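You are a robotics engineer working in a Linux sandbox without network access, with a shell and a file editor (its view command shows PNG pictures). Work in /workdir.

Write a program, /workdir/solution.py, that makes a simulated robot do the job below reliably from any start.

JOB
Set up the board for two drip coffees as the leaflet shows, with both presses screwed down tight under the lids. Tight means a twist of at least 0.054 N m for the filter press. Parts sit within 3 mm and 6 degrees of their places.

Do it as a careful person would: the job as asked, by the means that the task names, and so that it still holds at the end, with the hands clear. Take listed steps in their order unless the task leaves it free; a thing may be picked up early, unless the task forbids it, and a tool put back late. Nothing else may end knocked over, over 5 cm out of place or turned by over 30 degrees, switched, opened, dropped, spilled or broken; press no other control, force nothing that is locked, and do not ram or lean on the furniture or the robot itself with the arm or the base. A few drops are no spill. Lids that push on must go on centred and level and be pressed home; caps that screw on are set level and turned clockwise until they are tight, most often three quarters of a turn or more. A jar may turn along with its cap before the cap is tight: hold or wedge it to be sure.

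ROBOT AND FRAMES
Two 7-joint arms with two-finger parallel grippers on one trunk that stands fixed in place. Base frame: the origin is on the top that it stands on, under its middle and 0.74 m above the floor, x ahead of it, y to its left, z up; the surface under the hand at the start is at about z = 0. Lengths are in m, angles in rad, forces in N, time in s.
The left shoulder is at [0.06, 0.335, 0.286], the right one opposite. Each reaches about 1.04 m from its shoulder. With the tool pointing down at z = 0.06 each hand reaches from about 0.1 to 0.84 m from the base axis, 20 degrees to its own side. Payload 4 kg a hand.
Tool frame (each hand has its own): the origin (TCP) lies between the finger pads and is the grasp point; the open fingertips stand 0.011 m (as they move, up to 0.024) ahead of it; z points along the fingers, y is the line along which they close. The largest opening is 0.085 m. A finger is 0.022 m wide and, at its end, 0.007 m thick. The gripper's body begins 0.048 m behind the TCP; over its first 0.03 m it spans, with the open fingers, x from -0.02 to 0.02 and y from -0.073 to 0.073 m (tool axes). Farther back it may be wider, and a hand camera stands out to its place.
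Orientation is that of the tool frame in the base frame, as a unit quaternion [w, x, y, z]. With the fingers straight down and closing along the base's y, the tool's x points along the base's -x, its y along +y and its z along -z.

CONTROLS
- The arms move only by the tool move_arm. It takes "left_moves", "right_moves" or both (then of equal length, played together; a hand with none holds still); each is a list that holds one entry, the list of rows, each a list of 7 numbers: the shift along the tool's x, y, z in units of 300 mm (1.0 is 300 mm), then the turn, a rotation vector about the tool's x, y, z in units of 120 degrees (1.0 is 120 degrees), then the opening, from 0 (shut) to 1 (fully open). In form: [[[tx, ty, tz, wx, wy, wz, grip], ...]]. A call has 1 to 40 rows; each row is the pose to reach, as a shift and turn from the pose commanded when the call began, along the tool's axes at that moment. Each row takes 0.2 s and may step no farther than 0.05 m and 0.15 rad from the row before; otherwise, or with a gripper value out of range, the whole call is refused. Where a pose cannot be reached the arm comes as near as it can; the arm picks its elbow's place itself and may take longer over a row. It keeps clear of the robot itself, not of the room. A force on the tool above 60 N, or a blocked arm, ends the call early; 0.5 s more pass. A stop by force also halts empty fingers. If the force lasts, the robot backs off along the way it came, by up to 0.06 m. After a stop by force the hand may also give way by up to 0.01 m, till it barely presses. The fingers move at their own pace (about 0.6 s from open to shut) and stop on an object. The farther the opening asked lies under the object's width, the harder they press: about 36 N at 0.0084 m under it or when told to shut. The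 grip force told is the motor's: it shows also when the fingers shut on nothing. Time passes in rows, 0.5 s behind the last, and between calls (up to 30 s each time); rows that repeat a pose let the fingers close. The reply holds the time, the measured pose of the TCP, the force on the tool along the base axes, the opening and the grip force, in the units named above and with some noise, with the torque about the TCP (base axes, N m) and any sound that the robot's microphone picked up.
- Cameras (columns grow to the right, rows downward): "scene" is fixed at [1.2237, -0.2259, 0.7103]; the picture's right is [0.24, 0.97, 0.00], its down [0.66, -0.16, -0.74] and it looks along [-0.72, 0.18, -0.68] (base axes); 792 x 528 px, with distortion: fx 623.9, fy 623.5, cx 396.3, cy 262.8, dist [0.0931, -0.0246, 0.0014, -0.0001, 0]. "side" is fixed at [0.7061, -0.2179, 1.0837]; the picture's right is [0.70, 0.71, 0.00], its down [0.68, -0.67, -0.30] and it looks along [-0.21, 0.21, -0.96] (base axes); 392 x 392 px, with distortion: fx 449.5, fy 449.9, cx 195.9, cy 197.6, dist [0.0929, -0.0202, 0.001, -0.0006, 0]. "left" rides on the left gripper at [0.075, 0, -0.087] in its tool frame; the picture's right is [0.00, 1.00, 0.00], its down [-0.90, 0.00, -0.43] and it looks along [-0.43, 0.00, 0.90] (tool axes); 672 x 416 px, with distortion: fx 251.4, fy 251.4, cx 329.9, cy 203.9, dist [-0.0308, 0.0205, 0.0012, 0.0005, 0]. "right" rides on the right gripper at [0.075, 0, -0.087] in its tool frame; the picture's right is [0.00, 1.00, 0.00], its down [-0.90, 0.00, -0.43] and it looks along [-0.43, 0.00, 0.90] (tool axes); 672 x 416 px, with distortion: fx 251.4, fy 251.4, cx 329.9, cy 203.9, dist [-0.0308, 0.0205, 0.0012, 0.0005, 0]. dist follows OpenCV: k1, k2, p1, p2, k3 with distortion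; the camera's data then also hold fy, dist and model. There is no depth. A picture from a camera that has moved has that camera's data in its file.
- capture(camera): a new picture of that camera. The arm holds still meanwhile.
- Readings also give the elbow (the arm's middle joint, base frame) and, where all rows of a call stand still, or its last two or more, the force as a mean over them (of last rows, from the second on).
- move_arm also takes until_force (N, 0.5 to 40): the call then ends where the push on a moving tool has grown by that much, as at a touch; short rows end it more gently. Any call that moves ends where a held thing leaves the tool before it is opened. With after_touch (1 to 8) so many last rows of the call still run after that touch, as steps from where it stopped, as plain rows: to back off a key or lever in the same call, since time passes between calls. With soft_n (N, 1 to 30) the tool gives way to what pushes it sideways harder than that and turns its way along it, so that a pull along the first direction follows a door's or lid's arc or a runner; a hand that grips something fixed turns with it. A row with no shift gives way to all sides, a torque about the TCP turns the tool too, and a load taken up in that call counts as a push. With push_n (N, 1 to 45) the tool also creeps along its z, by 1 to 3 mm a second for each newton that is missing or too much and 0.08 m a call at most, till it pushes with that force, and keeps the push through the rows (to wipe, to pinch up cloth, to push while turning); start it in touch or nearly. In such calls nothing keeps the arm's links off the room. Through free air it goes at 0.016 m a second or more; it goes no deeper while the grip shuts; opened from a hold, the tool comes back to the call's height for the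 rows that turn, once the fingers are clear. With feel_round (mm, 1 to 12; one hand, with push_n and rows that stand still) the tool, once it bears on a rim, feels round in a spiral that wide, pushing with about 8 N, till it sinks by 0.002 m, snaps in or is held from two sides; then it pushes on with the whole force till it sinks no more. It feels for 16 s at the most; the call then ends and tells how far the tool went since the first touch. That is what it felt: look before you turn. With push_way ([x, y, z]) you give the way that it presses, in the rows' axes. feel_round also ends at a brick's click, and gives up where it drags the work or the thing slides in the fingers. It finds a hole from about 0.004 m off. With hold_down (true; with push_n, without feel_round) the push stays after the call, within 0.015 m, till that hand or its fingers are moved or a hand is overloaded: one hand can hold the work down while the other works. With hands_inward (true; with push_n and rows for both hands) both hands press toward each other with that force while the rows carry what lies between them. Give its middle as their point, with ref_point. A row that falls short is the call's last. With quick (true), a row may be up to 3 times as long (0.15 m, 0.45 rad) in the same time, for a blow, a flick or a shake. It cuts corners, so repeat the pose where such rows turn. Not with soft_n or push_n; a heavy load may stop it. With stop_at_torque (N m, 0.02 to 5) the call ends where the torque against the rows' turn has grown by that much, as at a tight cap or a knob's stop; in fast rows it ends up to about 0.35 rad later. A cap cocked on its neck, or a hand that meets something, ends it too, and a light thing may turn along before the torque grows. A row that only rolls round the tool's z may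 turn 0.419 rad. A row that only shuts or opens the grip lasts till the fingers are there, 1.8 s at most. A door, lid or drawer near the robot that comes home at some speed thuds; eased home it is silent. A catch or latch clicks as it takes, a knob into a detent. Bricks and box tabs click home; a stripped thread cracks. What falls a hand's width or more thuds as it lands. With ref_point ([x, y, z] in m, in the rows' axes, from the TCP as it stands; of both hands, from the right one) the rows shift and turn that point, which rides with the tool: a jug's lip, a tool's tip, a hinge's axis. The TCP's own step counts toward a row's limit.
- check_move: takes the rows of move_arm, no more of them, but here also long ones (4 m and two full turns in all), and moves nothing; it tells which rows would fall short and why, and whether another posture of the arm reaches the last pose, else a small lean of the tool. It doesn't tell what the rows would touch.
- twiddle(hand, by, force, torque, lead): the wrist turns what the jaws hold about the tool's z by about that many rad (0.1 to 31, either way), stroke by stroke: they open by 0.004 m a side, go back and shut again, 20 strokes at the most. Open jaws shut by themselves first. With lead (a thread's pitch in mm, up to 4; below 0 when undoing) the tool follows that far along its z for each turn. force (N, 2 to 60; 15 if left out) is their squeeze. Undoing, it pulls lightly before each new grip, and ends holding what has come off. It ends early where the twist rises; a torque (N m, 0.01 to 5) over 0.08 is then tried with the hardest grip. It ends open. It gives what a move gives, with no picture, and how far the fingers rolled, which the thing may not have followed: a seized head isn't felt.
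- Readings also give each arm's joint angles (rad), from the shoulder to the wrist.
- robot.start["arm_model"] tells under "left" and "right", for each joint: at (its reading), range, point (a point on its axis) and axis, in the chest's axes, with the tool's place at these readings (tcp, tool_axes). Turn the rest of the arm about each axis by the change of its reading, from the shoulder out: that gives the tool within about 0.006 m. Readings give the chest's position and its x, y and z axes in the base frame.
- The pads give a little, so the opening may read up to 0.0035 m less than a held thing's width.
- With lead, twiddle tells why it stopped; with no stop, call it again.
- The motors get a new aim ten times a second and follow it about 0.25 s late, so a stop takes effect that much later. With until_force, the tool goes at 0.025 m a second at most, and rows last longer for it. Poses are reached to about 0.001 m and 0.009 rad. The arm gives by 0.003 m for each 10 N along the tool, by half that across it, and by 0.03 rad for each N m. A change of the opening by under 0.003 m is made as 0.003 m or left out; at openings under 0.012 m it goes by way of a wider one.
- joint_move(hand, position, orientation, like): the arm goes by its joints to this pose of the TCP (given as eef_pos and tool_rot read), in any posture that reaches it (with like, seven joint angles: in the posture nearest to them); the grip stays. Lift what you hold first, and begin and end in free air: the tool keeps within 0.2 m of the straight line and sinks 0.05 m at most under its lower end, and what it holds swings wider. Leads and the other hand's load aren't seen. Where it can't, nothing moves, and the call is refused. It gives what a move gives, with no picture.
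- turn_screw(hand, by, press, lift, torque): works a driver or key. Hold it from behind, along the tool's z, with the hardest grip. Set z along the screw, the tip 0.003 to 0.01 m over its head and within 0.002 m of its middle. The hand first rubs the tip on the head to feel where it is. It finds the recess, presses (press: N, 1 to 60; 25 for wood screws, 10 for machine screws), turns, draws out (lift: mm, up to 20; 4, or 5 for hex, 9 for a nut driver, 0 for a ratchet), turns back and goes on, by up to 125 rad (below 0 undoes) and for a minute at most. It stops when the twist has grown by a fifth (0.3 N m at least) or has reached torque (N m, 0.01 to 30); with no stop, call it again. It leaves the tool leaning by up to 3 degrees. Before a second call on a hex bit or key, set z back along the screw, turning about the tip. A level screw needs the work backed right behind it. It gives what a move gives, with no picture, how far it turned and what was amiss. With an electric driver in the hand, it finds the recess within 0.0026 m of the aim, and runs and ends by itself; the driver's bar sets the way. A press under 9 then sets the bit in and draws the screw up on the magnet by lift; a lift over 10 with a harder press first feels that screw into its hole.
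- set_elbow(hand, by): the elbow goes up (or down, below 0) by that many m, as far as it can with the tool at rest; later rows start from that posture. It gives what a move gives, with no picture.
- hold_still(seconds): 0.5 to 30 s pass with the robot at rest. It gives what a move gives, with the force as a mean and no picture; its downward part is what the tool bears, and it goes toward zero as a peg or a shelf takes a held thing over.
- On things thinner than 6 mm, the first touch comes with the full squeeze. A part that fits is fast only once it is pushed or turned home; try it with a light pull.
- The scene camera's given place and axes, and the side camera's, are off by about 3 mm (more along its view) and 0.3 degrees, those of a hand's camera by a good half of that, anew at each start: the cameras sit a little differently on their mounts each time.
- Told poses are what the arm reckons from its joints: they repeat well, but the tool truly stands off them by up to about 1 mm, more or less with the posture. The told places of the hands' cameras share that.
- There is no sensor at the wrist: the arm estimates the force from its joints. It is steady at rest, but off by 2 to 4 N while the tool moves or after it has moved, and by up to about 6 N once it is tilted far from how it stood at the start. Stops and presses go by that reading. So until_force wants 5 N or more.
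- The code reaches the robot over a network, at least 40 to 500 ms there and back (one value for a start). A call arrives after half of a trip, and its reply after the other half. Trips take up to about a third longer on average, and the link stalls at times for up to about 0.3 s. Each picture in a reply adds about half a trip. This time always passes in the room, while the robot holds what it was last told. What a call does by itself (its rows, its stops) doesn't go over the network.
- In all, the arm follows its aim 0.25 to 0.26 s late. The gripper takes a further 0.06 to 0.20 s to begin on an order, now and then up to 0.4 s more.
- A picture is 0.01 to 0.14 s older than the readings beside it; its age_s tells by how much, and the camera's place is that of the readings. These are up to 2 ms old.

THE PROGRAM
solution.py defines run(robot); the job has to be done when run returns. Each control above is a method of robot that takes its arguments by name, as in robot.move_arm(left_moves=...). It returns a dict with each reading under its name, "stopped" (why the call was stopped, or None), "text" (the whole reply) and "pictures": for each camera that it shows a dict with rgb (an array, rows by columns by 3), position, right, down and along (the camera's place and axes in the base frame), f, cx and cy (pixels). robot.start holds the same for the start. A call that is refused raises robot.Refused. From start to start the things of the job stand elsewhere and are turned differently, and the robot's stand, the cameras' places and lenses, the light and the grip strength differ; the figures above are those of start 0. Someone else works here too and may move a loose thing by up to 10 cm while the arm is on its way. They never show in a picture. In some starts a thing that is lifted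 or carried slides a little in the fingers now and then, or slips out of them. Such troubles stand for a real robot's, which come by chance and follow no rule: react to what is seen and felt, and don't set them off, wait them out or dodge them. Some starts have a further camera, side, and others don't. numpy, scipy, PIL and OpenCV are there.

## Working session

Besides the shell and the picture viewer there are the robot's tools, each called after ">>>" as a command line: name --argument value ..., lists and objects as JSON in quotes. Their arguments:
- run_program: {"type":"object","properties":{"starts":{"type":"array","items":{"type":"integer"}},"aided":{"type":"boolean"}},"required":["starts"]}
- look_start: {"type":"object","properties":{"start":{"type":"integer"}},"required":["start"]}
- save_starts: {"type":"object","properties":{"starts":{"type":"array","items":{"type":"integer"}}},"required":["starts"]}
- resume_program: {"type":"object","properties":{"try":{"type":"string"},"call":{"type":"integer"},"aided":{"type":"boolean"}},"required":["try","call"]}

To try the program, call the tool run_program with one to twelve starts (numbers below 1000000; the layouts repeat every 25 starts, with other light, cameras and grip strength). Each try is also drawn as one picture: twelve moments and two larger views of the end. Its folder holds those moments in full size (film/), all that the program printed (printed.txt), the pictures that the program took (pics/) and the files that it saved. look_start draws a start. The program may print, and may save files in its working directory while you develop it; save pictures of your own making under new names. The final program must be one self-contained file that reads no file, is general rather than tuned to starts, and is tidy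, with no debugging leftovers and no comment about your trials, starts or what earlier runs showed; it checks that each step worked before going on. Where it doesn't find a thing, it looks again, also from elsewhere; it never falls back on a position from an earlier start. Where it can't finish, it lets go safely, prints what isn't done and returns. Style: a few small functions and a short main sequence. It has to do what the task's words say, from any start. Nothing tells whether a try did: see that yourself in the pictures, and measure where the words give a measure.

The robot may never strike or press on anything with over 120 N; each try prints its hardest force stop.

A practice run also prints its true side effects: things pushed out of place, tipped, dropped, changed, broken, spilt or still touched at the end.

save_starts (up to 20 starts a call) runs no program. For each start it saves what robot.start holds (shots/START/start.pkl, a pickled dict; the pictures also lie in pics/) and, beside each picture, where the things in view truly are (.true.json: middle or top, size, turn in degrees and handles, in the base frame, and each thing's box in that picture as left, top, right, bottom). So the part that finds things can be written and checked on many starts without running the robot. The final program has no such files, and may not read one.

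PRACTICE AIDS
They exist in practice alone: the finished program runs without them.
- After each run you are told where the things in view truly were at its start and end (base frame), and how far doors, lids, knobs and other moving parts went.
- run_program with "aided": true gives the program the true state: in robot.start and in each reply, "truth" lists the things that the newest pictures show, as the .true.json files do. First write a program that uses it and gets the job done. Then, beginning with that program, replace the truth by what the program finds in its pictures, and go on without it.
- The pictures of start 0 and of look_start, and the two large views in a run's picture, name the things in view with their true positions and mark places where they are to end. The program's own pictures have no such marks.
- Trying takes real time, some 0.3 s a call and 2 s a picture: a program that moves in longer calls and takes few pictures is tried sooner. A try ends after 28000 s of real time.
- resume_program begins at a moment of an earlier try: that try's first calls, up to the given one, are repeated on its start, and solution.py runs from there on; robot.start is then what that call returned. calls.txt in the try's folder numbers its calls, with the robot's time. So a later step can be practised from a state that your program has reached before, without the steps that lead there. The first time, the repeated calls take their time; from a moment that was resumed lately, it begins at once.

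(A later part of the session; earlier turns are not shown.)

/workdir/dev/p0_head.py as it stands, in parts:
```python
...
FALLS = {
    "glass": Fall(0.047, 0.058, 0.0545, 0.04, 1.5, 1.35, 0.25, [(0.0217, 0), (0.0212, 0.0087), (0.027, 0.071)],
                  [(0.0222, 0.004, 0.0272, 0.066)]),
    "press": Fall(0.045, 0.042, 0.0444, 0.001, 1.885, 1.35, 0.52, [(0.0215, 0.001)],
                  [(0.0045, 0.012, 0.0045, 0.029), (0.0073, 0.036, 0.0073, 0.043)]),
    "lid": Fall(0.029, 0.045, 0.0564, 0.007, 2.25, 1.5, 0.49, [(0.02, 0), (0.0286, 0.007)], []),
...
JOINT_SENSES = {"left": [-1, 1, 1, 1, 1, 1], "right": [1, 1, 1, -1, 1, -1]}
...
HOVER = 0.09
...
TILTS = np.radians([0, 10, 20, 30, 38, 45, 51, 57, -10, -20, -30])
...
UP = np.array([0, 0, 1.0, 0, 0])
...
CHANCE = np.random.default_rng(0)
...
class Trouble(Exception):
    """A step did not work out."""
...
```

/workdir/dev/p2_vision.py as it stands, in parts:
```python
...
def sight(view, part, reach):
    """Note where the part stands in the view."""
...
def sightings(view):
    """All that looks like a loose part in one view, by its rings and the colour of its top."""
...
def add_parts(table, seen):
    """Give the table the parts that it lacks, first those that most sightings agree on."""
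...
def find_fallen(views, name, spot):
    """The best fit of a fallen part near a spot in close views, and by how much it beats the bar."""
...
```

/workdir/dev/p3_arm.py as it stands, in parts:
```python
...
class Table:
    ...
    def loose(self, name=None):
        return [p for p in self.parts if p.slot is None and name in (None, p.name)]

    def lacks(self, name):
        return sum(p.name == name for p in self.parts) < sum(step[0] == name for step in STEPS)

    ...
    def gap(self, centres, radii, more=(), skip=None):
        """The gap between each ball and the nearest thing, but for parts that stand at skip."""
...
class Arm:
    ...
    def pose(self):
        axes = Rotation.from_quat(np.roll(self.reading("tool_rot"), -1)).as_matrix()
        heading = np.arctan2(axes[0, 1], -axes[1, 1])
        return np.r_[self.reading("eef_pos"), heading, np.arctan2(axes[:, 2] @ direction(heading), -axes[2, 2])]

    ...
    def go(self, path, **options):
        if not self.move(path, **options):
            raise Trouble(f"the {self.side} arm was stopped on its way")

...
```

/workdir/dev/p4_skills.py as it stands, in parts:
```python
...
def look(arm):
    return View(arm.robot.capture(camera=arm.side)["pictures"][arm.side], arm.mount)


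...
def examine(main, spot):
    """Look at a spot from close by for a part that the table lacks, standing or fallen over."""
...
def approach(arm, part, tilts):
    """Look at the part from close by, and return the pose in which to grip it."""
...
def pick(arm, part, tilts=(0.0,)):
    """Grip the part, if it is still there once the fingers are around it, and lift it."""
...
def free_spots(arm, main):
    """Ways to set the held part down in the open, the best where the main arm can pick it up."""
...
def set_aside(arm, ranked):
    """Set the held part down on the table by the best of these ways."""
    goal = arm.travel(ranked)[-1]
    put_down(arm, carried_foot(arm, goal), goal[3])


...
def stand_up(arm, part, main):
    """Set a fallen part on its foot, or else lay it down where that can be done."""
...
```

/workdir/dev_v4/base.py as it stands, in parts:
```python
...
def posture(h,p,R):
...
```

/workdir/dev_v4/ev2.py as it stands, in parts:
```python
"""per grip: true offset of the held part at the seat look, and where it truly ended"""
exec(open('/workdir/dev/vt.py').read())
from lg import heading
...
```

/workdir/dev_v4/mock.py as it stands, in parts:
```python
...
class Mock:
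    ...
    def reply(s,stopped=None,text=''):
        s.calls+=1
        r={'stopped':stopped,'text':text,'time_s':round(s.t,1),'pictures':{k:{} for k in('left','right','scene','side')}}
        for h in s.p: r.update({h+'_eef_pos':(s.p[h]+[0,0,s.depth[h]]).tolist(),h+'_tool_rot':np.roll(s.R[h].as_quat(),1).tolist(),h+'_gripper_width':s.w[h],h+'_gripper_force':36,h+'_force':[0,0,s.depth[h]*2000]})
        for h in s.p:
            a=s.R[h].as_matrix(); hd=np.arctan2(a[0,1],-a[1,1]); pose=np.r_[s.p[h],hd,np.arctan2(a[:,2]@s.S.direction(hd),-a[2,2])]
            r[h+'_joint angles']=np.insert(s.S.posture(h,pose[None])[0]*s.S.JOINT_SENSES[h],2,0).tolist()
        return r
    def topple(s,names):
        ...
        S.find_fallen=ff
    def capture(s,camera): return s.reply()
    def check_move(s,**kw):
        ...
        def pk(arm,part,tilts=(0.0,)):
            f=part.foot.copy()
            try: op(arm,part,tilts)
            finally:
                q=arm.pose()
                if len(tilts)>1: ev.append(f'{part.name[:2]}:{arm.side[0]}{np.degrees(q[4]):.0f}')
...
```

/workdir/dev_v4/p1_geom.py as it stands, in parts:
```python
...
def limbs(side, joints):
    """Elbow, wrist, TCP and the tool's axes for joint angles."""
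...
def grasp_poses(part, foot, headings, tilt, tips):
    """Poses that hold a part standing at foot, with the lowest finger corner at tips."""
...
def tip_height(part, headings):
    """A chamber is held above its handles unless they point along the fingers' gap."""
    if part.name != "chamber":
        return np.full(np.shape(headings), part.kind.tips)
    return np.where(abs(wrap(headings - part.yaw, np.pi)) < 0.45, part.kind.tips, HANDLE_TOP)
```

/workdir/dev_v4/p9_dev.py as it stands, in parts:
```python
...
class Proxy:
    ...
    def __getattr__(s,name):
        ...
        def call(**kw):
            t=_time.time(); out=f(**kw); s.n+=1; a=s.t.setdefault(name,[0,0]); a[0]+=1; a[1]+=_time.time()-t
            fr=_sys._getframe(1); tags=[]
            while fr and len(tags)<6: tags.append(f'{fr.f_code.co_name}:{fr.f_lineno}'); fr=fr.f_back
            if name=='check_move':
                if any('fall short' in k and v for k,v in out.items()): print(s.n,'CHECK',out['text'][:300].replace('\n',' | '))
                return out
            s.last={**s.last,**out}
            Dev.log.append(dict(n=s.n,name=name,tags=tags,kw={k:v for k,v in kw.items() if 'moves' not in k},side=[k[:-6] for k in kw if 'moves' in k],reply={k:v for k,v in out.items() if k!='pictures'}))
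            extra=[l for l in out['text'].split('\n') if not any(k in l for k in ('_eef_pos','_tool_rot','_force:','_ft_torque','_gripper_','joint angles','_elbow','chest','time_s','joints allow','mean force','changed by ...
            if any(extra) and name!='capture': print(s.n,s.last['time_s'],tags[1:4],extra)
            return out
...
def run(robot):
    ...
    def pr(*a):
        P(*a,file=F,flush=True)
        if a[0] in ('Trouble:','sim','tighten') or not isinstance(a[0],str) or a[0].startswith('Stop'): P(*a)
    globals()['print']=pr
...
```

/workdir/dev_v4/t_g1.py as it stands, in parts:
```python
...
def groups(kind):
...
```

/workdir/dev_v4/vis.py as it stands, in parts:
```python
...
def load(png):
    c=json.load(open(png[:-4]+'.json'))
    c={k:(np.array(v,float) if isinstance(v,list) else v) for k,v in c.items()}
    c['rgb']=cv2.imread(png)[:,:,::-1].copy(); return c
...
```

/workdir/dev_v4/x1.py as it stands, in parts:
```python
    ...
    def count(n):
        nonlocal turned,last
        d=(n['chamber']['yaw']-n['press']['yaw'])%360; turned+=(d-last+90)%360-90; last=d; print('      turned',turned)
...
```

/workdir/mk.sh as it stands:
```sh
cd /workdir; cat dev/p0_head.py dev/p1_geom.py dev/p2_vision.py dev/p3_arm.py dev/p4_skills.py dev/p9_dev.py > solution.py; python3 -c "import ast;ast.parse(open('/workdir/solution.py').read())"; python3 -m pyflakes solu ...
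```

```bash
cd /workdir; cat > dev/ed.py <<'E'
def sub(f,a,b):
    f='/workdir/dev/'+{'0':'p0_head.py','1':'p1_geom.py','2':'p2_vision.py','3':'p3_arm.py','4':'p4_skills.py','9':'p9_dev.py'}.get(str(f),f)
    s=open(f).read(); assert s.count(a)==1,(f,a,s.count(a)); open(f,'w').write(s.replace(a,b))
E
cd dev; python3 - <<'E'
from ed import sub
sub(4,'''    fits = [find_fallen(views, name, spot) for name in FALLS if table.lacks(name)]
    margin, part = max(fits, key=lambda fit: fit[0], default=(0, None))
    if margin > 0 and table.gap(part.foot, 0.005) > 0:
        table.parts.append(part)
    add_parts(table, [s for view in views for s in sightings(view)])
''','''    add_parts(table, [s for view in views for s in sightings(view)], 0.25)
    fits = [find_fallen(views, name, spot) for name in FALLS if table.lacks(name)]
    margin, part = max(fits, key=lambda fit: fit[0], default=(0, None))
    if margin > 0 and table.gap(part.foot, 0.005) > 0:
        table.parts.append(part)
''')
sub(2,'def add_parts(table, seen):','def add_parts(table, seen, least=0.0):')
sub(2,'''        best = max(groups, key=lambda group: sum(s.weight for s in group))
''','''        support, best = max((sum(s.weight for s in group), i) for i, group in enumerate(groups))
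        if support < least:
            return
        best = groups[best]
''')
sub(4,'''    """Look at the part from close by, and return the pose in which to grip it."""''','''    """Look at the part from close by. Return the pose in which to grip it; None if it is gone."""''')
sub(4,'''        sight(look(arm), part, 0.015)
        if np.linalg.norm(part.foot - foot) < 0.008 and tip_height(part, heading) == tips:
            return grasp_poses(part, part.foot, heading, tilt, tips)
    raise Trouble(f"a {part.name} does not stay put")
''','''        if not sight(look(arm), part, 0.015):
            break
        if np.linalg.norm(part.foot - foot) < 0.008 and tip_height(part, heading) == tips:
            return grasp_poses(part, part.foot, heading, tilt, tips)
    return None
''')
sub(4,'''    """Grip the part, if it is still there once the fingers are around it, and lift it."""
    goal = approach(arm, part, tilts)
''','''    """Grip the part, if it is still there once the fingers are around it. Tell whether it is lifted."""
    if (goal := approach(arm, part, tilts)) is None:
        return False
''')
sub(4,'''        raise Trouble(f"the grip missed a {part.name}")
    arm.load, arm.load_tilt = part, goal[4]''','''        return False
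    arm.load, arm.load_tilt = part, goal[4]''')
sub(4,'''    arm.go(goal + UP * HOVER, step=0.02)


def carrying_poses''','''    arm.go(goal + UP * HOVER, step=0.02)
    return True


def carrying_poses''')
sub(4,'''def stand_up(arm, part, main):
    """Set a fallen part on its foot, or else lay it down where that can be done."""
    pick(arm, part)
    fall, lying = part.kind, (arm.load_tilt, arm.load_offset)
''','''def stand_up(arm, main):
    """Set the fallen part in the hand on its foot, or else lay it down where that can be done."""
    part, fall, lying = arm.load, arm.load.kind, (arm.load_tilt, arm.load_offset)
''')
sub(4,'''    for _ in range(5):
        choices =''','''    table = main.table
    for _ in range(7):
        choices =''')
sub(4,'for part in main.table.loose(name)\n','for part in table.loose(name)\n')
sub(4,'''        if tilts is not TILTS:
            return pick(main, part)
        if part.fallen:
            stand_up(arm, part, main)
        else:
            pick(arm, part, TILTS)
            set_aside(arm, free_spots(arm, main))
''','''        if not pick(arm, part, tilts):
            print("missed", part)
            table.parts.remove(part)
            examine(main, part.foot)
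            if table.lacks(name):
                raise Trouble(f"a {name} is not where it was")
        elif part.fallen:
            stand_up(arm, main)
        elif tilts is TILTS:
            set_aside(arm, free_spots(arm, main))
        else:
            return
''')
sub(4,'''        else:
            pick(main, part)
        seat''','''        elif not pick(main, part):
            continue
        seat''')
sub(4,"+ 5 * (abs(reach - 0.48) > 0.18)\n","+ 5 * (abs(reach - 0.48) > 0.18)\n    costs += 0.4 * CHANCE.random(len(costs))\n")
E
grep -n "sight(" p*.py
```

```text
p2_truth.py:24:def sight(picture,part,reach):
p2_truth.py:37:    return b[0].foot if sight(picture,b[0],0.01) else None
p2_vision.py:139:def sight(view, part, reach):
p2_vision.py:152:        sight(view, rim, 0.02)
p4_skills.py:146:        if not sight(look(arm), part, 0.015):
p4_skills.py:320:    sight(view, part, 0.012)
p4_skills.py:368:    sight(look_down(arm, chamber.slot, heading), chamber, 0.008)
p4_skills.py:417:    sight(look_down(arm, slot), chamber, 0.008)
```

```bash
cd /workdir/dev; python3 - <<'E'
from ed import sub
sub(2,'''        support, best = max((sum(s.weight for s in group), i) for i, group in enumerate(groups))
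        if support < least:
            return
        best = groups[best]
''','''        supports = [sum(s.weight for s in group) for group in groups]
        if max(supports) < least:
            return
        best = groups[np.argmax(supports)]
''')
sub(4,'''        if not sight(look(arm), part, 0.015):
            break
''','''        try:
            sight(look(arm), part, 0.015)
        except Trouble:
            break
''')
sub(9,"'truth','picture'))]","'truth','picture','so far'))]")
sub(9,"        if a[0] in ('Trouble:','sim','tighten') or not isinstance(a[0],str) or a[0].startswith('Stop'): P(*a)","        if a[0] in ('Trouble:','sim','stood') or not isinstance(a[0],str) or a[0].startswith('Stop'): P(str(' '.join(map(str,a)))[:230].replace('; the commanded pose is now the measured one',''))")
sub('mock.py',"            try: op(arm,part,tilts)","            try: return op(arm,part,tilts)")
sub('mock.py',"*s.S.JOINT_SENSES[h],2,0).tolist()\n","*s.S.JOINT_SENSES[h],2,0).tolist(); r[h+'_elbow']=s.S.limbs(h,s.S.posture(h,pose[None]))[0][0].tolist()\n")
sub('mock.py',"    def capture(s,camera)","    def set_elbow(s,hand,by): print('ELBOW'); return s.reply()\n    def capture(s,camera)")
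E
cd ..; sh mk.sh; (python3 dev/mock.py 0 1 2 3 4 5 6 7 8 9 10 11 12 > /tmp/m1.txt 2>&1 &  FALL="glass lid" python3 dev/mock.py 13 14 15 16 17 18 19 20 21 22 23 24 > /tmp/m2.txt 2>&1; wait); cat /tmp/m1.txt /tmp/m2.txt | grep -v "survey\|RELEASE" | cut -c1-200
```

```text
0 sim 1102 calls 960 7s gl:l10 pl:l-0 pl:l-0 pr:r30 li:r10 {'rroll3.8'} slips 0 done 11 [1440, 1440]
1 sim 1073 calls 940 7s gl:r10 ch:r30 pr:l-0 li:l20 {'rroll3.8'} slips 0 done 11 [1440, 1440]
2 sim 1035 calls 909 6s pl:l20 ch:r38 li:r10 {'lroll3.8'} slips 0 done 11 [1440, 1440]
3 sim 1091 calls 954 7s gl:l51 ch:r-0 pr:r-0 li:r10 {'lroll3.8'} slips 0 done 11 [1440, 1440]
4 sim 1085 calls 947 7s gl:r45 pl:r10 li:l-0 li:l20 {'rroll3.8'} slips 0 done 11 [1440, 1440]
5 sim 1093 calls 949 7s gl:l10 ch:r45 pr:l0 li:l30 {'rroll3.8'} slips 0 done 11 [1440, 1440]
6 sim 1134 calls 982 9s gl:l0 pl:r10 ch:r10 pr:l30 li:l0 li:r30 {'rroll3.8'} slips 0 done 11 [1440, 1440]
7 sim 1121 calls 972 9s ti:r10 ch:r0 pr:r0 li:l10 li:l-30 {'lroll3.8'} slips 0 done 11 [1440, 1440]
8 sim 1164 calls 1006 9s gl:r51 pl:r0 pl:l30 ch:r10 li:r-0 li:l20 {'lroll3.8'} slips 0 done 11 [1440, 1440]
9 sim 1144 calls 984 11s gl:l0 gl:r10 ch:r20 pr:l-0 li:l-0 {'rroll3.8'} slips 0 done 11 [1440, 1440]
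10 sim 1063 calls 925 7s pl:l-0 ch:l10 li:l30 {'rroll3.8'} slips 0 done 11 [1440, 1440]
11 sim 1079 calls 943 8s ti:l0 pl:l0 pr:l10 li:r20 {'rroll3.8'} slips 0 done 11 [1440, 1440]
12 sim 1062 calls 932 8s pl:r-0 pl:l10 pr:l10 li:r-0 {'lroll3.8'} slips 0 done 11 [1440, 1440]
13 sim 1274 calls 1127 16s gl:r38 gl:r21 gl:r44 pl:l10 pr:r-0 li:l30 li:r-30 {'lroll3.8'} slips 0 done 11 [1440, 1440]
14 sim 1207 calls 1067 9s gl:r-25 ch:r20 pr:l20 li:l0 li:l-36 {'rroll3.8'} slips 0 done 11 [1440, 1440]
15 sim 1431 calls 1242 29s ti:l-0 gl:l0 gl:r-13 gl:l-30 pl:l-0 ch:l-0 pr:l-0 li:l0 li:l-2 li:r-36 {'rroll3.8', 'rroll2.5'} slips 0 done 11 [1440, 1440]
16 sim 1295 calls 1138 16s ti:l-0 gl:l44 pl:l-0 ch:r45 pr:r20 li:r-2 li:r-36 {'rroll3.8'} slips 0 done 11 [1440, 1440]
17 sim 1265 calls 1106 16s gl:r-2 gl:l-30 gl:r-0 pl:l-10 li:l-30 li:l-36 {'lroll3.8'} slips 0 done 11 [1440, 1440]
18 sim 1345 calls 1136 12s gl:l-10 gl:r-36 pl:l0 pr:l0 li:r-30 {'rroll3.8'} slips 0 done 11 [1440, 1440]
19 sim 1292 calls 1145 21s ti:l10 gl:l-2 gl:l44 pl:r-0 ch:l51 li:r44 li:l-36 {'lroll3.8'} slips 0 done 11 [1440, 1440]
20 sim 1298 calls 1142 16s gl:l39 pl:r-0 pl:l38 ch:r30 pr:r-0 li:l21 li:l-36 {'lroll3.8'} slips 0 done 11 [1440, 1440]
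21 sim 1373 calls 1184 18s gl:l-30 pl:r-10 pl:r10 li:l0 li:l-2 li:r-36 {'rroll2.0', 'rroll3.8'} slips 0 done 11 [1440, 1440]
22 sim 1294 calls 1140 18s gl:r10 gl:r44 pl:l0 ch:l0 pr:r30 li:r38 li:l-36 {'rroll3.8'} slips 0 done 11 [1440, 1440]
23 sim 1738 calls 1787 12s gl:r10 gl:r-30 ch:r30 pr:r38 {'rroll3.8'} slips 0 done 10 [1440, 1440]
     Trouble: there is no lid within reach
     Trouble: there is no lid within reach
     Trouble: there is no lid within reach
     Trouble: there is no lid within reach
     Trouble: there is no lid within reach
     Trouble: there is no lid within reach
     Trouble: there is no lid within reach
     Trouble: there is no lid within reach
     Stopped, as there was too much trouble. Not done: lid
24 sim 1220 calls 1082 17s gl:l30 gl:r10 gl:r-30 pl:r10 li:l-30 {'rroll3.8'} slips 0 done 11 [1440, 1440]
```

>>> run_program --starts '[44,45,46,47,48,49,51,53,54,61,63,64]' --aided true

```text
start 44: the program ran to its end; ended at 2483 s after 1675 calls; force stops 0; side effects: none; picture: runs/029_start44/film.png
truly, at the start (base frame, m): coffee serving board middle [0.503, 0.084, 0.01], turned 175.0 degrees; coffee glass middle [0.506, -0.062, 0.036], turned 139.0 degrees; drip plate middle [0.682, -0.118, 0.009], turned -18.0 degrees; filter chamber middle [0.991, 0.099, 0.028], turned 79.0 degrees; filter lid middle [0.83, -0.186, 0.017], turned 46.0 degrees; coffee glass middle [0.076, -0.165, 0.036], turned 126.0 degrees; drip plate middle [0.257, 0.162, 0.009], turned 129.0 degrees; filter chamber middle [0.246, -0.142, 0.028], turned -51.0 degrees; filter lid middle [0.373, -0.078, 0.017], turned -80.0 degrees; condensed milk tin middle [0.719, 0.052, 0.023], turned -127.0 degrees; filter press middle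 [0.662, 0.201, 0.023], turned 84.0 degrees; filter press middle [0.192, -0.028, 0.023], turned -74.0 degrees; drip coffee leaflet middle [0.504, -0.32, 0.133], turned 179.0 degrees
truly, at the end (base frame, m): coffee serving board middle [0.503, 0.084, 0.01], turned 175.0 degrees; coffee glass middle [0.419, 0.091, 0.048], turned 146.0 degrees; drip plate middle [0.589, 0.077, 0.087], turned 6.0 degrees; filter chamber middle [0.148, -0.023, 0.025], turned -21.0 degrees; filter lid middle [0.83, -0.186, 0.017], turned 46.0 degrees; coffee glass middle [0.588, 0.077, 0.048], turned 147.0 degrees; drip plate middle [0.419, 0.091, 0.087], turned 135.0 degrees; filter chamber middle [0.419, 0.091, 0.114], turned -4.0 degrees; filter lid middle [0.373, -0.078, 0.017], turned -80.0 degrees; condensed milk tin middle [0.504, 0.085, 0.035], turned -131.0 degrees; filter press middle [0.662, 0.201, 0.023], turned 84.0 degrees; filter press middle [0.195, -0.023, 0.023], turned -66.0 degrees; drip coffee leaflet middle [0.504, -0.32, 0.133], turned 179.0 degrees
89 155.8 ['put_down:945', 'set_aside:978', 'fetch:1031'] ['stopped in row 1 (left hand): the held thing left the tool']
300 419.9 ['go:623', 'follow:697', 'travel:730'] ['stopped in row 1 (left hand): the held thing left the tool']
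Trouble: the left arm was stopped on its way
354 502.6 ['follow:700', 'travel:730', 'set_aside:977'] ['heard: thud', 'stopped (left hand): the held thing left the tool']
Trouble: the left arm was stopped on its way
515 747.1 ['travel:724', 'overlook:767', 'examine:809'] ['right hand out of reach, approached as far as the arm can: row 1']
Trouble: there is no chamber within reach
Trouble: there is no chamber within reach
Trouble: there is no chamber within reach
Trouble: there is no chamber within reach
Trouble: there is no chamber within reach
1622 2413.1 ['go:623', 'hop:711', 'travel:727'] ['the right upper arm leant on something, up to 40 N', 'stopped in row 5 (right hand): the arm was blocked (upper arm on something outside); the commanded pose is now the measured on
Trouble: there is no chamber within reach
Stopped, as there was too much trouble. Not done: chamber, press, press, lid, lid
sim 2482.7 real 2300 cpu 277 1675

start 45: the program ran to its end; ended at 1309 s after 1002 calls; force stops 0; side effects: none; picture: runs/029_start45/film.png
truly, at the start (base frame, m): coffee serving board middle [0.545, 0.158, 0.01], turned 31.0 degrees; coffee glass middle [0.57, -0.013, 0.036], turned -118.0 degrees; drip plate middle [0.931, 0.079, 0.009], turned 106.0 degrees; filter chamber middle [0.865, -0.138, 0.028], turned -69.0 degrees; filter lid middle [0.77, 0.224, 0.017], turned 115.0 degrees; coffee glass middle [0.315, -0.024, 0.036], turned -86.0 degrees; drip plate middle [0.15, 0.17, 0.009], turned -27.0 degrees; filter chamber middle [0.321, 0.067, 0.028], turned -155.0 degrees; filter lid middle [0.214, -0.03, 0.017], turned -38.0 degrees; condensed milk tin middle [0.508, -0.118, 0.023], turned -96.0 degrees; filter press middle [0.665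, -0.047, 0.023], turned 53.0 degrees; filter press middle [0.13, 0.001, 0.023], turned 116.0 degrees; drip coffee leaflet middle [0.431, -0.281, 0.133], turned 179.0 degrees
truly, at the end (base frame, m): coffee serving board middle [0.545, 0.158, 0.01], turned 31.0 degrees; coffee glass middle [0.618, 0.203, 0.048], turned -101.0 degrees; drip plate middle [0.472, 0.116, 0.087], turned 94.0 degrees; filter chamber middle [0.472, 0.115, 0.114], turned 31.0 degrees; filter lid middle [0.471, 0.115, 0.152], turned 96.0 degrees; coffee glass middle [0.473, 0.115, 0.048], turned -57.0 degrees; drip plate middle [0.618, 0.202, 0.087], turned -56.0 degrees; filter chamber middle [0.618, 0.202, 0.114], turned -149.0 degrees; filter lid middle [0.617, 0.202, 0.152], turned 15.0 degrees; condensed milk tin middle [0.546, 0.158, 0.035], turned -63.0 degrees; filter press middle [0.472, 0.115, 0.127], turned 93.0 degrees; filter press middle [0.618, 0.202, 0.127], turned 126.0 degrees
411 579.2 ['travel:724', 'look_down:779', 'turned_along:1120'] ['left hand out of reach, approached as far as the arm can: row 1']
508 716.6 ['travel:724', 'look_down:779', 'turned_along:1120'] ['left hand out of reach, approached as far as the arm can: row 1']
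715 952.1 ['travel:724', 'look_down:779', 'turned_along:1120'] ['left hand out of reach, approached as far as the arm can: row 1']
781 1046.4 ['travel:724', 'look_down:779', 'turned_along:1120'] ['left hand out of reach, approached as far as the arm can: row 1']
821 1104.1 ['travel:724', 'look_down:779', 'turned_along:1120'] ['left hand out of reach, approached as far as the arm can: row 1']
sim 1309.2 real 1562 cpu 37 1002

start 46: the program ran to its end; ended at 1440 s after 1063 calls; force stops 0; side effects: none; picture: runs/029_start46/film.png
truly, at the start (base frame, m): coffee serving board middle [0.189, 0.171, 0.01], turned 95.0 degrees; coffee glass middle [0.513, 0.292, 0.036], turned 142.0 degrees; drip plate middle [0.178, 0.393, 0.009], turned 72.0 degrees; filter chamber middle [0.355, 0.299, 0.028], turned -22.0 degrees; filter lid middle [0.312, 0.568, 0.017], turned -3.0 degrees; coffee glass middle [0.131, -0.088, 0.036], turned -19.0 degrees; drip plate middle [0.26, -0.375, 0.009], turned 152.0 degrees; filter chamber middle [0.392, 0.025, 0.028], turned 14.0 degrees; filter lid middle [0.19, -0.181, 0.017], turned -31.0 degrees; condensed milk tin middle [0.252, -0.02, 0.023], turned 10.0 degrees; filter press middle [0.355, 0.201, 0.023], turned 133.0 degrees; filter press middle [0.415, -0.176, 0.023], turned -72.0 degrees; drip coffee leaflet middle [0.587, -0.003, 0.133], turned -87.0 degrees
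truly, at the end (base frame, m): coffee serving board middle [0.189, 0.171, 0.01], turned 95.0 degrees; coffee glass middle [0.196, 0.087, 0.048], turned 139.0 degrees; drip plate middle [0.197, 0.087, 0.087], turned 4.0 degrees; filter chamber middle [0.197, 0.087, 0.114], turned -84.0 degrees; filter lid middle [0.197, 0.087, 0.152], turned -70.0 degrees; coffee glass middle [0.181, 0.255, 0.048], turned -12.0 degrees; drip plate middle [0.181, 0.256, 0.087], turned 161.0 degrees; filter chamber middle [0.181, 0.256, 0.114], turned 95.0 degrees; filter lid middle [0.182, 0.256, 0.152], turned -18.0 degrees; condensed milk tin middle [0.189, 0.172, 0.035], turned 28.0 degrees
766 1035.7 ['travel:724', 'look_down:779', 'turned_along:1120'] ['right hand out of reach, approached as far as the arm can: row 1']
806 1093.9 ['travel:724', 'look_down:779', 'turned_along:1120'] ['right hand out of reach, approached as far as the arm can: row 1']
846 1152.4 ['travel:724', 'look_down:779', 'turned_along:1120'] ['right hand out of reach, approached as far as the arm can: row 1']
sim 1439.4 real 1616 cpu 39 1063

start 47: the program ran to its end; ended at 3869 s after 2787 calls; force stops 0; side effects: none; picture: runs/029_start47/film.png
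truly, at the start (base frame, m): coffee serving board middle [0.488, -0.175, 0.01], turned -140.0 degrees; coffee glass middle [0.404, 0.063, 0.036], turned 119.0 degrees; drip plate middle [0.17, -0.139, 0.009], turned -152.0 degrees; filter chamber middle [0.294, 0.104, 0.028], turned -93.0 degrees; filter lid middle [0.3, -0.003, 0.017], turned -117.0 degrees; coffee glass middle [0.708, -0.026, 0.036], turned 114.0 degrees; drip plate middle [0.728, -0.208, 0.009], turned 101.0 degrees; filter chamber middle [0.628, 0.107, 0.028], turned 148.0 degrees; filter lid middle [0.945, -0.202, 0.017], turned 165.0 degrees; condensed milk tin middle [0.531, 0.033, 0.023], turned 55.0 degrees; filter press middle [0.523, 0.112, 0.023], turned -148.0 degrees; filter press middle [0.859, 0.0, 0.023], turned 103.0 degrees; drip coffee leaflet middle [0.604, 0.296, 0.133], turned -8.0 degrees
truly, at the end (base frame, m): coffee serving board middle [0.488, -0.175, 0.01], turned -140.0 degrees; coffee glass middle [0.553, -0.12, 0.048], turned 92.0 degrees; drip plate middle [0.422, -0.231, 0.087], turned -175.0 degrees; filter chamber middle [0.552, -0.12, 0.114], turned -136.0 degrees; filter lid middle [0.099, -0.269, 0.015], turned 88.0 degrees; coffee glass middle [0.424, -0.231, 0.048], turned 95.0 degrees; drip plate middle [0.552, -0.12, 0.087], turned 104.0 degrees; filter chamber middle [0.423, -0.23, 0.114], turned 41.0 degrees; filter lid middle [0.552, -0.12, 0.152], turned 179.0 degrees; condensed milk tin middle [0.489, -0.175, 0.035], turned 17.0 degrees; filter press middle [0.423, -0.23, 0.127], turned 49.0 degrees
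ravel:724', 'look_down:779', 'turned_along:1120'] ['right hand out of reach, approached as far as the arm can: row 1']
674 922.1 ['travel:724', 'look_down:779', 'turned_along:1120'] ['right hand out of reach, approached as far as the arm can: row 1']
stood press True right [0.19 0.17 0.11 1.31 0.82]
863 1157.6 ['travel:724', 'look_down:779', 'turned_along:1120'] ['right hand out of reach, approached as far as the arm can: row 1']
891 1196.8 ['travel:724', 'look_down:779', 'turned_along:1120'] ['right hand out of reach, approached as far as the arm can: row 1']
905 1216.9 ['travel:724', 'look_down:779', 'turned_along:1120'] ['right hand out of reach, approached as far as the arm can: row 1']
945 1273.6 ['travel:724', 'look_down:779', 'turned_along:1120'] ['right hand out of reach, approached as far as the arm can: row 1']
1051 1389.9 ['follow:700', 'travel:730', 'look_down:779'] ['stopped (right hand): the held thing left the tool']
Trouble: the right arm was stopped on its way
1205 1603.4 ['travel:724', 'rest:747', 'travel:723'] ['left hand out of reach, approached as far as the arm can: row 1']
1248 1657.1 ['travel:724', 'overlook:767', 'examine:809'] ['right hand out of reach, approached as far as the arm can: row 1']
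Trouble: there is no lid within reach
Trouble: there is no lid within reach
1628 2198.9 ['travel:724', 'rest:747', 'travel:723'] ['left hand out of reach, approached as far as the arm can: row 1']
1674 2261.1 ['travel:724', 'rest:747', 'travel:723'] ['left hand out of reach, approached as far as the arm can: row 1']
Trouble: there is no lid within reach
1898 2584.8 ['travel:724', 'overlook:767', 'examine:809'] ['left hand out of reach, approached as far as the arm can: row 1']
Trouble: there is no lid within reach
2064 2831.7 ['travel:724', 'overlook:767', 'examine:809'] ['left hand out of reach, approached as far as the arm can: row 1']
Trouble: there is no lid within reach
Trouble: there is no lid within reach
Trouble: there is no lid within reach
2693 3736.1 ['travel:724', 'overlook:767', 'examine:809'] ['left hand out of reach, approached as far as the arm can: row 1']
2748 3803.9 ['travel:724', 'rest:747', 'travel:723'] ['left hand out of reach, approached as far as the arm can: row 1']
2777 3851.9 ['travel:724', 'overlook:767', 'examine:809'] ['right hand out of reach, approached as far as the arm can: row 1']
Trouble: there is no lid within reach
Stopped, as there was too much trouble. Not done: lid
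sim 3869.1 real 3716 cpu 414 2787

start 48: the program ran to its end; ended at 1480 s after 921 calls; force stops 0; side effects: none; picture: runs/029_start48/film.png
truly, at the start (base frame, m): coffee serving board middle [0.493, -0.053, 0.01], turned 3.0 degrees; coffee glass middle [0.337, -0.22, 0.036], turned 99.0 degrees; drip plate middle [0.259, -0.025, 0.009], turned 67.0 degrees; filter chamber middle [0.546, 0.115, 0.028], turned 117.0 degrees; filter lid middle [0.268, 0.232, 0.017], turned 108.0 degrees; coffee glass middle [0.708, 0.036, 0.036], turned -177.0 degrees; drip plate middle [0.742, -0.256, 0.009], turned -15.0 degrees; filter chamber middle [0.821, 0.013, 0.028], turned 20.0 degrees; filter lid middle [0.929, 0.117, 0.017], turned 108.0 degrees; condensed milk tin middle [0.398, 0.151, 0.023], turned -176.0 degrees; filter press middle [0.139, -0.072, 0.023], turned 91.0 degrees; filter press middle [0.923, -0.167, 0.023], turned -113.0 degrees; drip coffee leaflet middle [0.548, 0.322, 0.133], turned 4.0 degrees
truly, at the end (base frame, m): coffee serving board middle [0.493, -0.053, 0.01], turned 3.0 degrees; coffee glass middle [0.409, -0.057, 0.048], turned 110.0 degrees; drip plate middle [0.578, -0.048, 0.087], turned 40.0 degrees; filter chamber middle [0.408, -0.057, 0.114], turned 3.0 degrees; filter lid middle [0.408, -0.057, 0.152], turned 139.0 degrees; coffee glass middle [0.579, -0.047, 0.048], turned 178.0 degrees; drip plate middle [0.409, -0.057, 0.087], turned 7.0 degrees; filter chamber middle [0.578, -0.048, 0.114], turned 3.0 degrees; filter lid middle [0.577, -0.049, 0.152], turned 75.0 degrees; condensed milk tin middle [0.494, -0.052, 0.035], turned 162.0 degrees; filter press middle [0.408, -0.057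, 0.127], turned 55.0 degrees; filter press middle [0.578, -0.048, 0.127], turned -29.0 degrees
393 635.4 ['travel:724', 'look_down:779', 'turned_along:1120'] ['right hand out of reach, approached as far as the arm can: row 1']
433 705.6 ['travel:724', 'look_down:779', 'turned_along:1120'] ['right hand out of reach, approached as far as the arm can: row 1']
473 773.1 ['travel:724', 'look_down:779', 'turned_along:1120'] ['right hand out of reach, approached as far as the arm can: row 1']
738 1201.0 ['travel:724', 'look_down:779', 'turned_along:1120'] ['right hand out of reach, approached as far as the arm can: row 1']
sim 1479.5 real 1650 cpu 37 921

start 49: the program ran to its end; ended at 1715 s after 1252 calls; force stops 0; side effects: none; picture: runs/029_start49/film.png
truly, at the start (base frame, m): coffee serving board middle [0.491, -0.185, 0.01], turned 162.0 degrees; coffee glass middle [0.471, 0.035, 0.036], turned 171.0 degrees; drip plate middle [0.262, -0.111, 0.009], turned 169.0 degrees; filter chamber middle [0.325, 0.058, 0.028], turned 65.0 degrees; filter lid middle [0.082, 0.101, 0.017], turned -83.0 degrees; coffee glass middle [0.885, 0.124, 0.036], turned 59.0 degrees; drip plate middle [0.745, -0.028, 0.009], turned 20.0 degrees; filter chamber middle [0.566, 0.005, 0.028], turned -70.0 degrees; filter lid middle [0.705, -0.128, 0.017], turned -171.0 degrees; condensed milk tin middle [0.355, -0.037, 0.023], turned 160.0 degrees; filter press middle [0.118, -0.033, 0.023], turned 142.0 degrees; filter press middle [0.565, 0.132, 0.023], turned 26.0 degrees; drip coffee leaflet middle [0.451, 0.306, 0.133], turned -1.0 degrees
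truly, at the end (base frame, m): coffee serving board middle [0.491, -0.185, 0.01], turned 162.0 degrees; coffee glass middle [0.409, -0.159, 0.048], turned -81.0 degrees; drip plate middle [0.57, -0.211, 0.087], turned 134.0 degrees; filter chamber middle [0.41, -0.159, 0.114], turned -17.0 degrees; filter lid middle [0.57, -0.211, 0.152], turned -157.0 degrees; coffee glass middle [0.571, -0.211, 0.048], turned 2.0 degrees; drip plate middle [0.409, -0.159, 0.087], turned 26.0 degrees; filter chamber middle [0.571, -0.21, 0.114], turned 163.0 degrees; filter lid middle [0.409, -0.159, 0.152], turned -163.0 degrees; condensed milk tin middle [0.491, -0.185, 0.035], turned 116.0 degrees; filter press middle [0.41, -0.159, 0.127], turned 37.0 degrees
113 177.0 ['go:623', 'pick:921', 'fetch:1022'] ['stopped in row 5 (right hand): the held thing left the tool']
Trouble: the right arm was stopped on its way
304 462.3 ['go:623', 'pick:921', 'fetch:1022'] ['stopped in row 5 (right hand): the held thing left the tool']
Trouble: the right arm was stopped on its way
stood glass False right [ 0.64 -0.33  0.87 -0.    1.57]
stood glass True right [ 0.45  0.03  0.14  1.24 -0.57]
738 1085.7 ['travel:724', 'look_down:779', 'turned_along:1120'] ['right hand out of reach, approached as far as the arm can: row 1']
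794 1160.2 ['travel:724', 'look_down:779', 'turned_along:1120'] ['right hand out of reach, approached as far as the arm can: row 1']
956 1352.8 ['travel:724', 'look_down:779', 'turned_along:1120'] ['right hand out of reach, approached as far as the arm can: row 1']
996 1407.4 ['travel:724', 'look_down:779', 'turned_along:1120'] ['right hand out of reach, approached as far as the arm can: row 1']
1023 1445.6 ['travel:724', 'look_down:779', 'turned_along:1120'] ['right hand out of reach, approached as far as the arm can: row 1']
1050 1483.6 ['travel:724', 'look_down:779', 'turned_along:1120'] ['right hand out of reach, approached as far as the arm can: row 1']
Trouble: a lid did not go into its place
sim 1714.8 real 1892 cpu 124 1252

start 51: the program ran to its end; ended at 1399 s after 977 calls; force stops 0; side effects: none; picture: runs/029_start51/film.png
truly, at the start (base frame, m): coffee serving board middle [0.51, -0.113, 0.01], turned -11.0 degrees; coffee glass middle [0.512, 0.083, 0.036], turned 170.0 degrees; drip plate middle [0.302, 0.048, 0.009], turned 3.0 degrees; filter chamber middle [0.258, -0.126, 0.028], turned 40.0 degrees; filter lid middle [0.116, 0.031, 0.017], turned -143.0 degrees; coffee glass middle [0.708, -0.03, 0.036], turned 160.0 degrees; drip plate middle [0.662, -0.245, 0.009], turned 91.0 degrees; filter chamber middle [0.88, -0.154, 0.028], turned -54.0 degrees; filter lid middle [0.802, 0.038, 0.017], turned 122.0 degrees; condensed milk tin middle [0.417, 0.03, 0.023], turned 141.0 degrees; filter press middle [0.148, -0.056, 0.023], turned 105.0 degrees; filter press middle [0.678, 0.079, 0.023], turned -61.0 degrees; drip coffee leaflet middle [0.554, 0.295, 0.133], turned -1.0 degrees
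truly, at the end (base frame, m): coffee serving board middle [0.51, -0.113, 0.01], turned -11.0 degrees; coffee glass middle [0.428, -0.096, 0.048], turned 155.0 degrees; drip plate middle [0.428, -0.097, 0.087], turned -34.0 degrees; filter chamber middle [0.427, -0.096, 0.114], turned -10.0 degrees; filter lid middle [0.427, -0.097, 0.152], turned -157.0 degrees; coffee glass middle [0.594, -0.128, 0.048], turned 151.0 degrees; drip plate middle [0.593, -0.128, 0.087], turned 107.0 degrees; filter chamber middle [0.594, -0.129, 0.114], turned -11.0 degrees; filter lid middle [0.594, -0.129, 0.152], turned 50.0 degrees; condensed milk tin middle [0.51, -0.112, 0.035], turned 123.0 degrees; filter press middle [0.594, -0.129, 0.127], turned -135.0 degrees
369 537.2 ['travel:724', 'look_down:779', 'turned_along:1120'] ['right hand out of reach, approached as far as the arm can: row 1']
412 602.9 ['travel:724', 'look_down:779', 'turned_along:1120'] ['right hand out of reach, approached as far as the arm can: row 1']
439 644.8 ['travel:724', 'look_down:779', 'turned_along:1120'] ['right hand out of reach, approached as far as the arm can: row 1']
466 687.1 ['travel:724', 'look_down:779', 'turned_along:1120'] ['right hand out of reach, approached as far as the arm can: row 1']
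686 991.9 ['travel:724', 'look_down:779', 'turned_along:1120'] ['right hand out of reach, approached as far as the arm can: row 1']
Trouble: a lid did not go into its place
sim 1398.2 real 1590 cpu 46 977

start 53: the program ran to its end; ended at 1635 s after 969 calls; force stops 0; side effects: none; picture: runs/029_start53/film.png
truly, at the start (base frame, m): coffee serving board middle [0.493, 0.138, 0.01], turned -176.0 degrees; coffee glass middle [0.952, -0.005, 0.036], turned -66.0 degrees; drip plate middle [0.713, 0.046, 0.009], turned -27.0 degrees; filter chamber middle [0.515, -0.004, 0.028], turned 8.0 degrees; filter lid middle [0.77, -0.124, 0.017], turned -79.0 degrees; coffee glass middle [0.327, 0.248, 0.036], turned -104.0 degrees; drip plate middle [0.236, -0.006, 0.009], turned -97.0 degrees; filter chamber middle [0.162, 0.222, 0.028], turned 57.0 degrees; filter lid middle [0.114, -0.093, 0.017], turned -175.0 degrees; condensed milk tin middle [0.386, 0.012, 0.023], turned 131.0 degrees; filter press middle [0.672, -0.171, 0.023], turned 28.0 degrees; filter press middle [0.422, -0.147, 0.023], turned -68.0 degrees; drip coffee leaflet middle [0.469, -0.327, 0.133], turned -179.0 degrees
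truly, at the end (base frame, m): coffee serving board middle [0.493, 0.138, 0.01], turned -176.0 degrees; coffee glass middle [0.408, 0.132, 0.048], turned -104.0 degrees; drip plate middle [0.578, 0.144, 0.087], turned -25.0 degrees; filter chamber middle [0.577, 0.144, 0.114], turned 4.0 degrees; filter lid middle [0.77, -0.124, 0.017], turned -79.0 degrees; coffee glass middle [0.579, 0.144, 0.048], turned -105.0 degrees; drip plate middle [0.408, 0.132, 0.087], turned -65.0 degrees; filter chamber middle [0.409, 0.132, 0.114], turned -176.0 degrees; filter lid middle [0.114, -0.093, 0.017], turned -175.0 degrees; condensed milk tin middle [0.492, 0.138, 0.035], turned 151.0 degrees; filter press middle [0.701, -0.125, 0.015], turned -60.0 degrees; filter press middle [0.577, 0.144, 0.127], turned -36.0 degrees
376 606.0 ['travel:724', 'look_down:779', 'turned_along:1120'] ['left hand out of reach, approached as far as the arm can: row 1']
446 718.6 ['travel:724', 'look_down:779', 'turned_along:1120'] ['left hand out of reach, approached as far as the arm can: row 1']
584 908.6 ['go:623', 'pick:921', 'fetch:1022'] ['stopped in row 5 (right hand): the held thing left the tool']
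Trouble: the right arm was stopped on its way
Trouble: the right arm finds no way
Trouble: the right arm finds no way
Trouble: the right arm finds no way
Trouble: the right arm finds no way
Trouble: the right arm finds no way
Trouble: the right arm finds no way
Trouble: the right arm finds no way
Stopped, as there was too much trouble. Not done: press, lid, lid
sim 1634.2 real 1639 cpu 103 969

start 54: the program ran to its end; ended at 1343 s after 916 calls; force stops 0; side effects: none; picture: runs/029_start54/film.png
truly, at the start (base frame, m): coffee serving board middle [0.441, -0.133, 0.01], turned 177.0 degrees; coffee glass middle [0.208, 0.125, 0.036], turned 71.0 degrees; drip plate middle [0.049, 0.112, 0.009], turned 16.0 degrees; filter chamber middle [0.311, -0.275, 0.028], turned 95.0 degrees; filter lid middle [0.169, -0.151, 0.017], turned 152.0 degrees; coffee glass middle [0.935, -0.048, 0.036], turned -121.0 degrees; drip plate middle [0.722, -0.016, 0.009], turned 131.0 degrees; filter chamber middle [0.648, -0.197, 0.028], turned 96.0 degrees; filter lid middle [0.829, 0.12, 0.017], turned 60.0 degrees; condensed milk tin middle [0.535, 0.149, 0.023], turned -10.0 degrees; filter press middle [0.346, 0.125, 0.023], turned -180.0 degrees; filter press middle [0.59, 0.026, 0.023], turned 78.0 degrees; drip coffee leaflet middle [0.474, 0.309, 0.133], turned -1.0 degrees
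truly, at the end (base frame, m): coffee serving board middle [0.441, -0.133, 0.01], turned 177.0 degrees; coffee glass middle [0.526, -0.137, 0.048], turned 10.0 degrees; drip plate middle [0.525, -0.138, 0.087], turned -78.0 degrees; filter chamber middle [0.526, -0.137, 0.114], turned -2.0 degrees; filter lid middle [0.525, -0.138, 0.152], turned 110.0 degrees; coffee glass middle [0.357, -0.128, 0.048], turned -23.0 degrees; drip plate middle [0.357, -0.128, 0.087], turned 136.0 degrees; filter chamber middle [0.356, -0.128, 0.114], turned -3.0 degrees; filter lid middle [0.355, -0.128, 0.152], turned 12.0 degrees; condensed milk tin middle [0.441, -0.132, 0.035], turned -27.0 degrees; filter press middle [0.526, -0.137, 0.127], turned 145.0 degrees; filter press middle [0.356, -0.128, 0.127], turned 79.0 degrees
418 640.2 ['travel:724', 'look_down:779', 'turned_along:1120'] ['right hand out of reach, approached as far as the arm can: row 1']
458 702.6 ['travel:724', 'look_down:779', 'turned_along:1120'] ['right hand out of reach, approached as far as the arm can: row 1']
498 768.3 ['travel:724', 'look_down:779', 'turned_along:1120'] ['right hand out of reach, approached as far as the arm can: row 1']
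630 943.4 ['travel:724', 'look_down:779', 'turned_along:1120'] ['right hand out of reach, approached as far as the arm can: row 1']
671 1005.6 ['travel:724', 'look_down:779', 'turned_along:1120'] ['right hand out of reach, approached as far as the arm can: row 1']
685 1027.0 ['travel:724', 'look_down:779', 'turned_along:1120'] ['right hand out of reach, approached as far as the arm can: row 1']
712 1068.4 ['travel:724', 'look_down:779', 'turned_along:1120'] ['right hand out of reach, approached as far as the arm can: row 1']
sim 1342.4 real 1481 cpu 37 916

start 61: the program ran to its end; ended at 1127 s after 882 calls; force stops 0; side effects: none; picture: runs/029_start61/film.png
truly, at the start (base frame, m): coffee serving board middle [0.462, -0.13, 0.01], turned 6.0 degrees; coffee glass middle [0.184, -0.097, 0.036], turned -122.0 degrees; drip plate middle [0.432, 0.095, 0.009], turned 23.0 degrees; filter chamber middle [0.281, 0.02, 0.028], turned 63.0 degrees; filter lid middle [0.17, 0.003, 0.017], turned -72.0 degrees; coffee glass middle [0.534, 0.026, 0.036], turned -84.0 degrees; drip plate middle [0.672, 0.037, 0.009], turned 135.0 degrees; filter chamber middle [0.713, -0.104, 0.028], turned -160.0 degrees; filter lid middle [0.836, -0.165, 0.017], turned -50.0 degrees; condensed milk tin middle [0.278, -0.275, 0.023], turned -118.0 degrees; filter press middle [0.304, 0.138, 0.023], turned -1.0 degrees; filter press middle [0.779, 0.158, 0.023], turned -39.0 degrees; drip coffee leaflet middle [0.426, 0.307, 0.133], turned 0.0 degrees
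truly, at the end (base frame, m): coffee serving board middle [0.462, -0.13, 0.01], turned 6.0 degrees; coffee glass middle [0.548, -0.122, 0.048], turned -165.0 degrees; drip plate middle [0.547, -0.122, 0.087], turned -4.0 degrees; filter chamber middle [0.547, -0.122, 0.114], turned 5.0 degrees; filter lid middle [0.377, -0.138, 0.152], turned -113.0 degrees; coffee glass middle [0.378, -0.139, 0.048], turned -93.0 degrees; drip plate middle [0.377, -0.139, 0.087], turned 110.0 degrees; filter chamber middle [0.377, -0.139, 0.114], turned -174.0 degrees; filter lid middle [0.547, -0.122, 0.152], turned -39.0 degrees; condensed milk tin middle [0.463, -0.13, 0.035], turned -156.0 degrees; filter press middle [0.377, -0.139, 0.127], turned -32.0 degrees; filter press middle [0.547, -0.122, 0.127], turned -105.0 degrees
355 475.6 ['travel:724', 'look_down:779', 'turned_along:1120'] ['right hand out of reach, approached as far as the arm can: row 1']
396 533.5 ['travel:724', 'look_down:779', 'turned_along:1120'] ['right hand out of reach, approached as far as the arm can: row 1']
410 553.2 ['travel:724', 'look_down:779', 'turned_along:1120'] ['right hand out of reach, approached as far as the arm can: row 1']
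514 678.7 ['travel:724', 'look_down:779', 'turned_along:1120'] ['right hand out of reach, approached as far as the arm can: row 1']
640 843.2 ['travel:724', 'look_down:779', 'turned_along:1120'] ['right hand out of reach, approached as far as the arm can: row 1']
696 918.2 ['travel:724', 'look_down:779', 'turned_along:1120'] ['right hand out of reach, approached as far as the arm can: row 1']
sim 1127.4 real 1343 cpu 35 882

start 63: the program ran to its end; ended at 1693 s after 996 calls; force stops 0; side effects: none; picture: runs/029_start63/film.png
truly, at the start (base frame, m): coffee serving board middle [0.548, 0.052, 0.01], turned 176.0 degrees; coffee glass middle [0.924, -0.076, 0.036], turned 89.0 degrees; drip plate middle [0.749, 0.116, 0.009], turned -19.0 degrees; filter chamber middle [0.542, 0.239, 0.028], turned -130.0 degrees; filter lid middle [0.83, 0.013, 0.017], turned -94.0 degrees; coffee glass middle [0.076, 0.093, 0.036], turned -150.0 degrees; drip plate middle [0.314, 0.11, 0.009], turned 60.0 degrees; filter chamber middle [0.319, -0.034, 0.028], turned 74.0 degrees; filter lid middle [0.185, -0.18, 0.017], turned 40.0 degrees; condensed milk tin middle [0.41, -0.131, 0.023], turned -138.0 degrees; filter press middle [0.633, -0.07, 0.023], turned -22.0 degrees; filter press middle [0.217, 0.218, 0.023], turned -96.0 degrees; drip coffee leaflet middle [0.637, -0.282, 0.133], turned 178.0 degrees
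truly, at the end (base frame, m): coffee serving board middle [0.548, 0.052, 0.01], turned 176.0 degrees; coffee glass middle [0.633, 0.046, 0.048], turned 122.0 degrees; drip plate middle [0.632, 0.046, 0.087], turned -22.0 degrees; filter chamber middle [0.463, 0.057, 0.114], turned 177.0 degrees; filter lid middle [0.633, 0.046, 0.152], turned -98.0 degrees; coffee glass middle [0.464, 0.057, 0.048], turned -95.0 degrees; drip plate middle [0.463, 0.058, 0.087], turned 66.0 degrees; filter chamber middle [0.633, 0.046, 0.114], turned 177.0 degrees; filter lid middle [0.464, 0.057, 0.152], turned 83.0 degrees; condensed milk tin middle [0.549, 0.052, 0.035], turned -108.0 degrees; filter press middle [0.463, 0.057, 0.127], turned -22.0 degrees
89 174.1 ['put_down:943', 'seat:1057', 'install:1198'] ['stopped in row 2 (left hand): the held thing left the tool']
243 430.8 ['go:623', 'pick:921', 'fetch:1022'] ['stopped in row 5 (left hand): the held thing left the tool']
Trouble: the left arm was stopped on its way
298 533.2 ['go:623', 'follow:703', 'travel:730'] ['heard: thud', 'stopped in row 2 (left hand): the held thing left the tool']
Trouble: the left arm was stopped on its way
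477 835.8 ['travel:724', 'look_down:779', 'turned_along:1120'] ['left hand out of reach, approached as far as the arm can: row 1']
506 886.2 ['travel:724', 'look_down:779', 'turned_along:1120'] ['left hand out of reach, approached as far as the arm can: row 1']
562 984.5 ['travel:724', 'look_down:779', 'turned_along:1120'] ['left hand out of reach, approached as far as the arm can: row 1']
sim 1692.2 real 1820 cpu 58 996

start 64: the program ran to its end; ended at 1309 s after 911 calls; force stops 0; side effects: none; picture: runs/029_start64/film.png
truly, at the start (base frame, m): coffee serving board middle [0.549, -0.154, 0.01], turned 82.0 degrees; coffee glass middle [0.419, -0.039, 0.036], turned 111.0 degrees; drip plate middle [0.313, -0.083, 0.009], turned -4.0 degrees; filter chamber middle [0.479, 0.123, 0.028], turned 35.0 degrees; filter lid middle [0.062, -0.102, 0.017], turned -66.0 degrees; coffee glass middle [0.679, -0.185, 0.036], turned -37.0 degrees; drip plate middle [0.71, -0.089, 0.009], turned 2.0 degrees; filter chamber middle [0.772, 0.048, 0.028], turned 178.0 degrees; filter lid middle [0.882, -0.025, 0.017], turned -88.0 degrees; condensed milk tin middle [0.244, 0.069, 0.023], turned 72.0 degrees; filter press middle [0.24, 0.155, 0.023], turned -27.0 degrees; filter press middle [0.815, 0.204, 0.023], turned -77.0 degrees; drip coffee leaflet middle [0.517, 0.298, 0.133], turned -6.0 degrees
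truly, at the end (base frame, m): coffee serving board middle [0.549, -0.154, 0.01], turned 82.0 degrees; coffee glass middle [0.562, -0.07, 0.048], turned 98.0 degrees; drip plate middle [0.561, -0.07, 0.087], turned -16.0 degrees; filter chamber middle [0.536, -0.238, 0.114], turned 82.0 degrees; filter lid middle [0.536, -0.238, 0.152], turned -98.0 degrees; coffee glass middle [0.536, -0.237, 0.048], turned -20.0 degrees; drip plate middle [0.537, -0.238, 0.087], turned -11.0 degrees; filter chamber middle [0.562, -0.069, 0.114], turned -99.0 degrees; filter lid middle [0.561, -0.069, 0.152], turned -80.0 degrees; condensed milk tin middle [0.549, -0.154, 0.035], turned 27.0 degrees; filter press middle [0.536, -0.238, 0.127], turned -86.0 degrees
381 567.7 ['travel:724', 'look_down:779', 'turned_along:1120'] ['right hand out of reach, approached as far as the arm can: row 1']
422 628.9 ['travel:724', 'look_down:779', 'turned_along:1120'] ['right hand out of reach, approached as far as the arm can: row 1']
465 693.1 ['travel:724', 'look_down:779', 'turned_along:1120'] ['right hand out of reach, approached as far as the arm can: row 1']
682 994.3 ['travel:724', 'look_down:779', 'turned_along:1120'] ['right hand out of reach, approached as far as the arm can: row 1']
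sim 1308.7 real 1478 cpu 38 911
```

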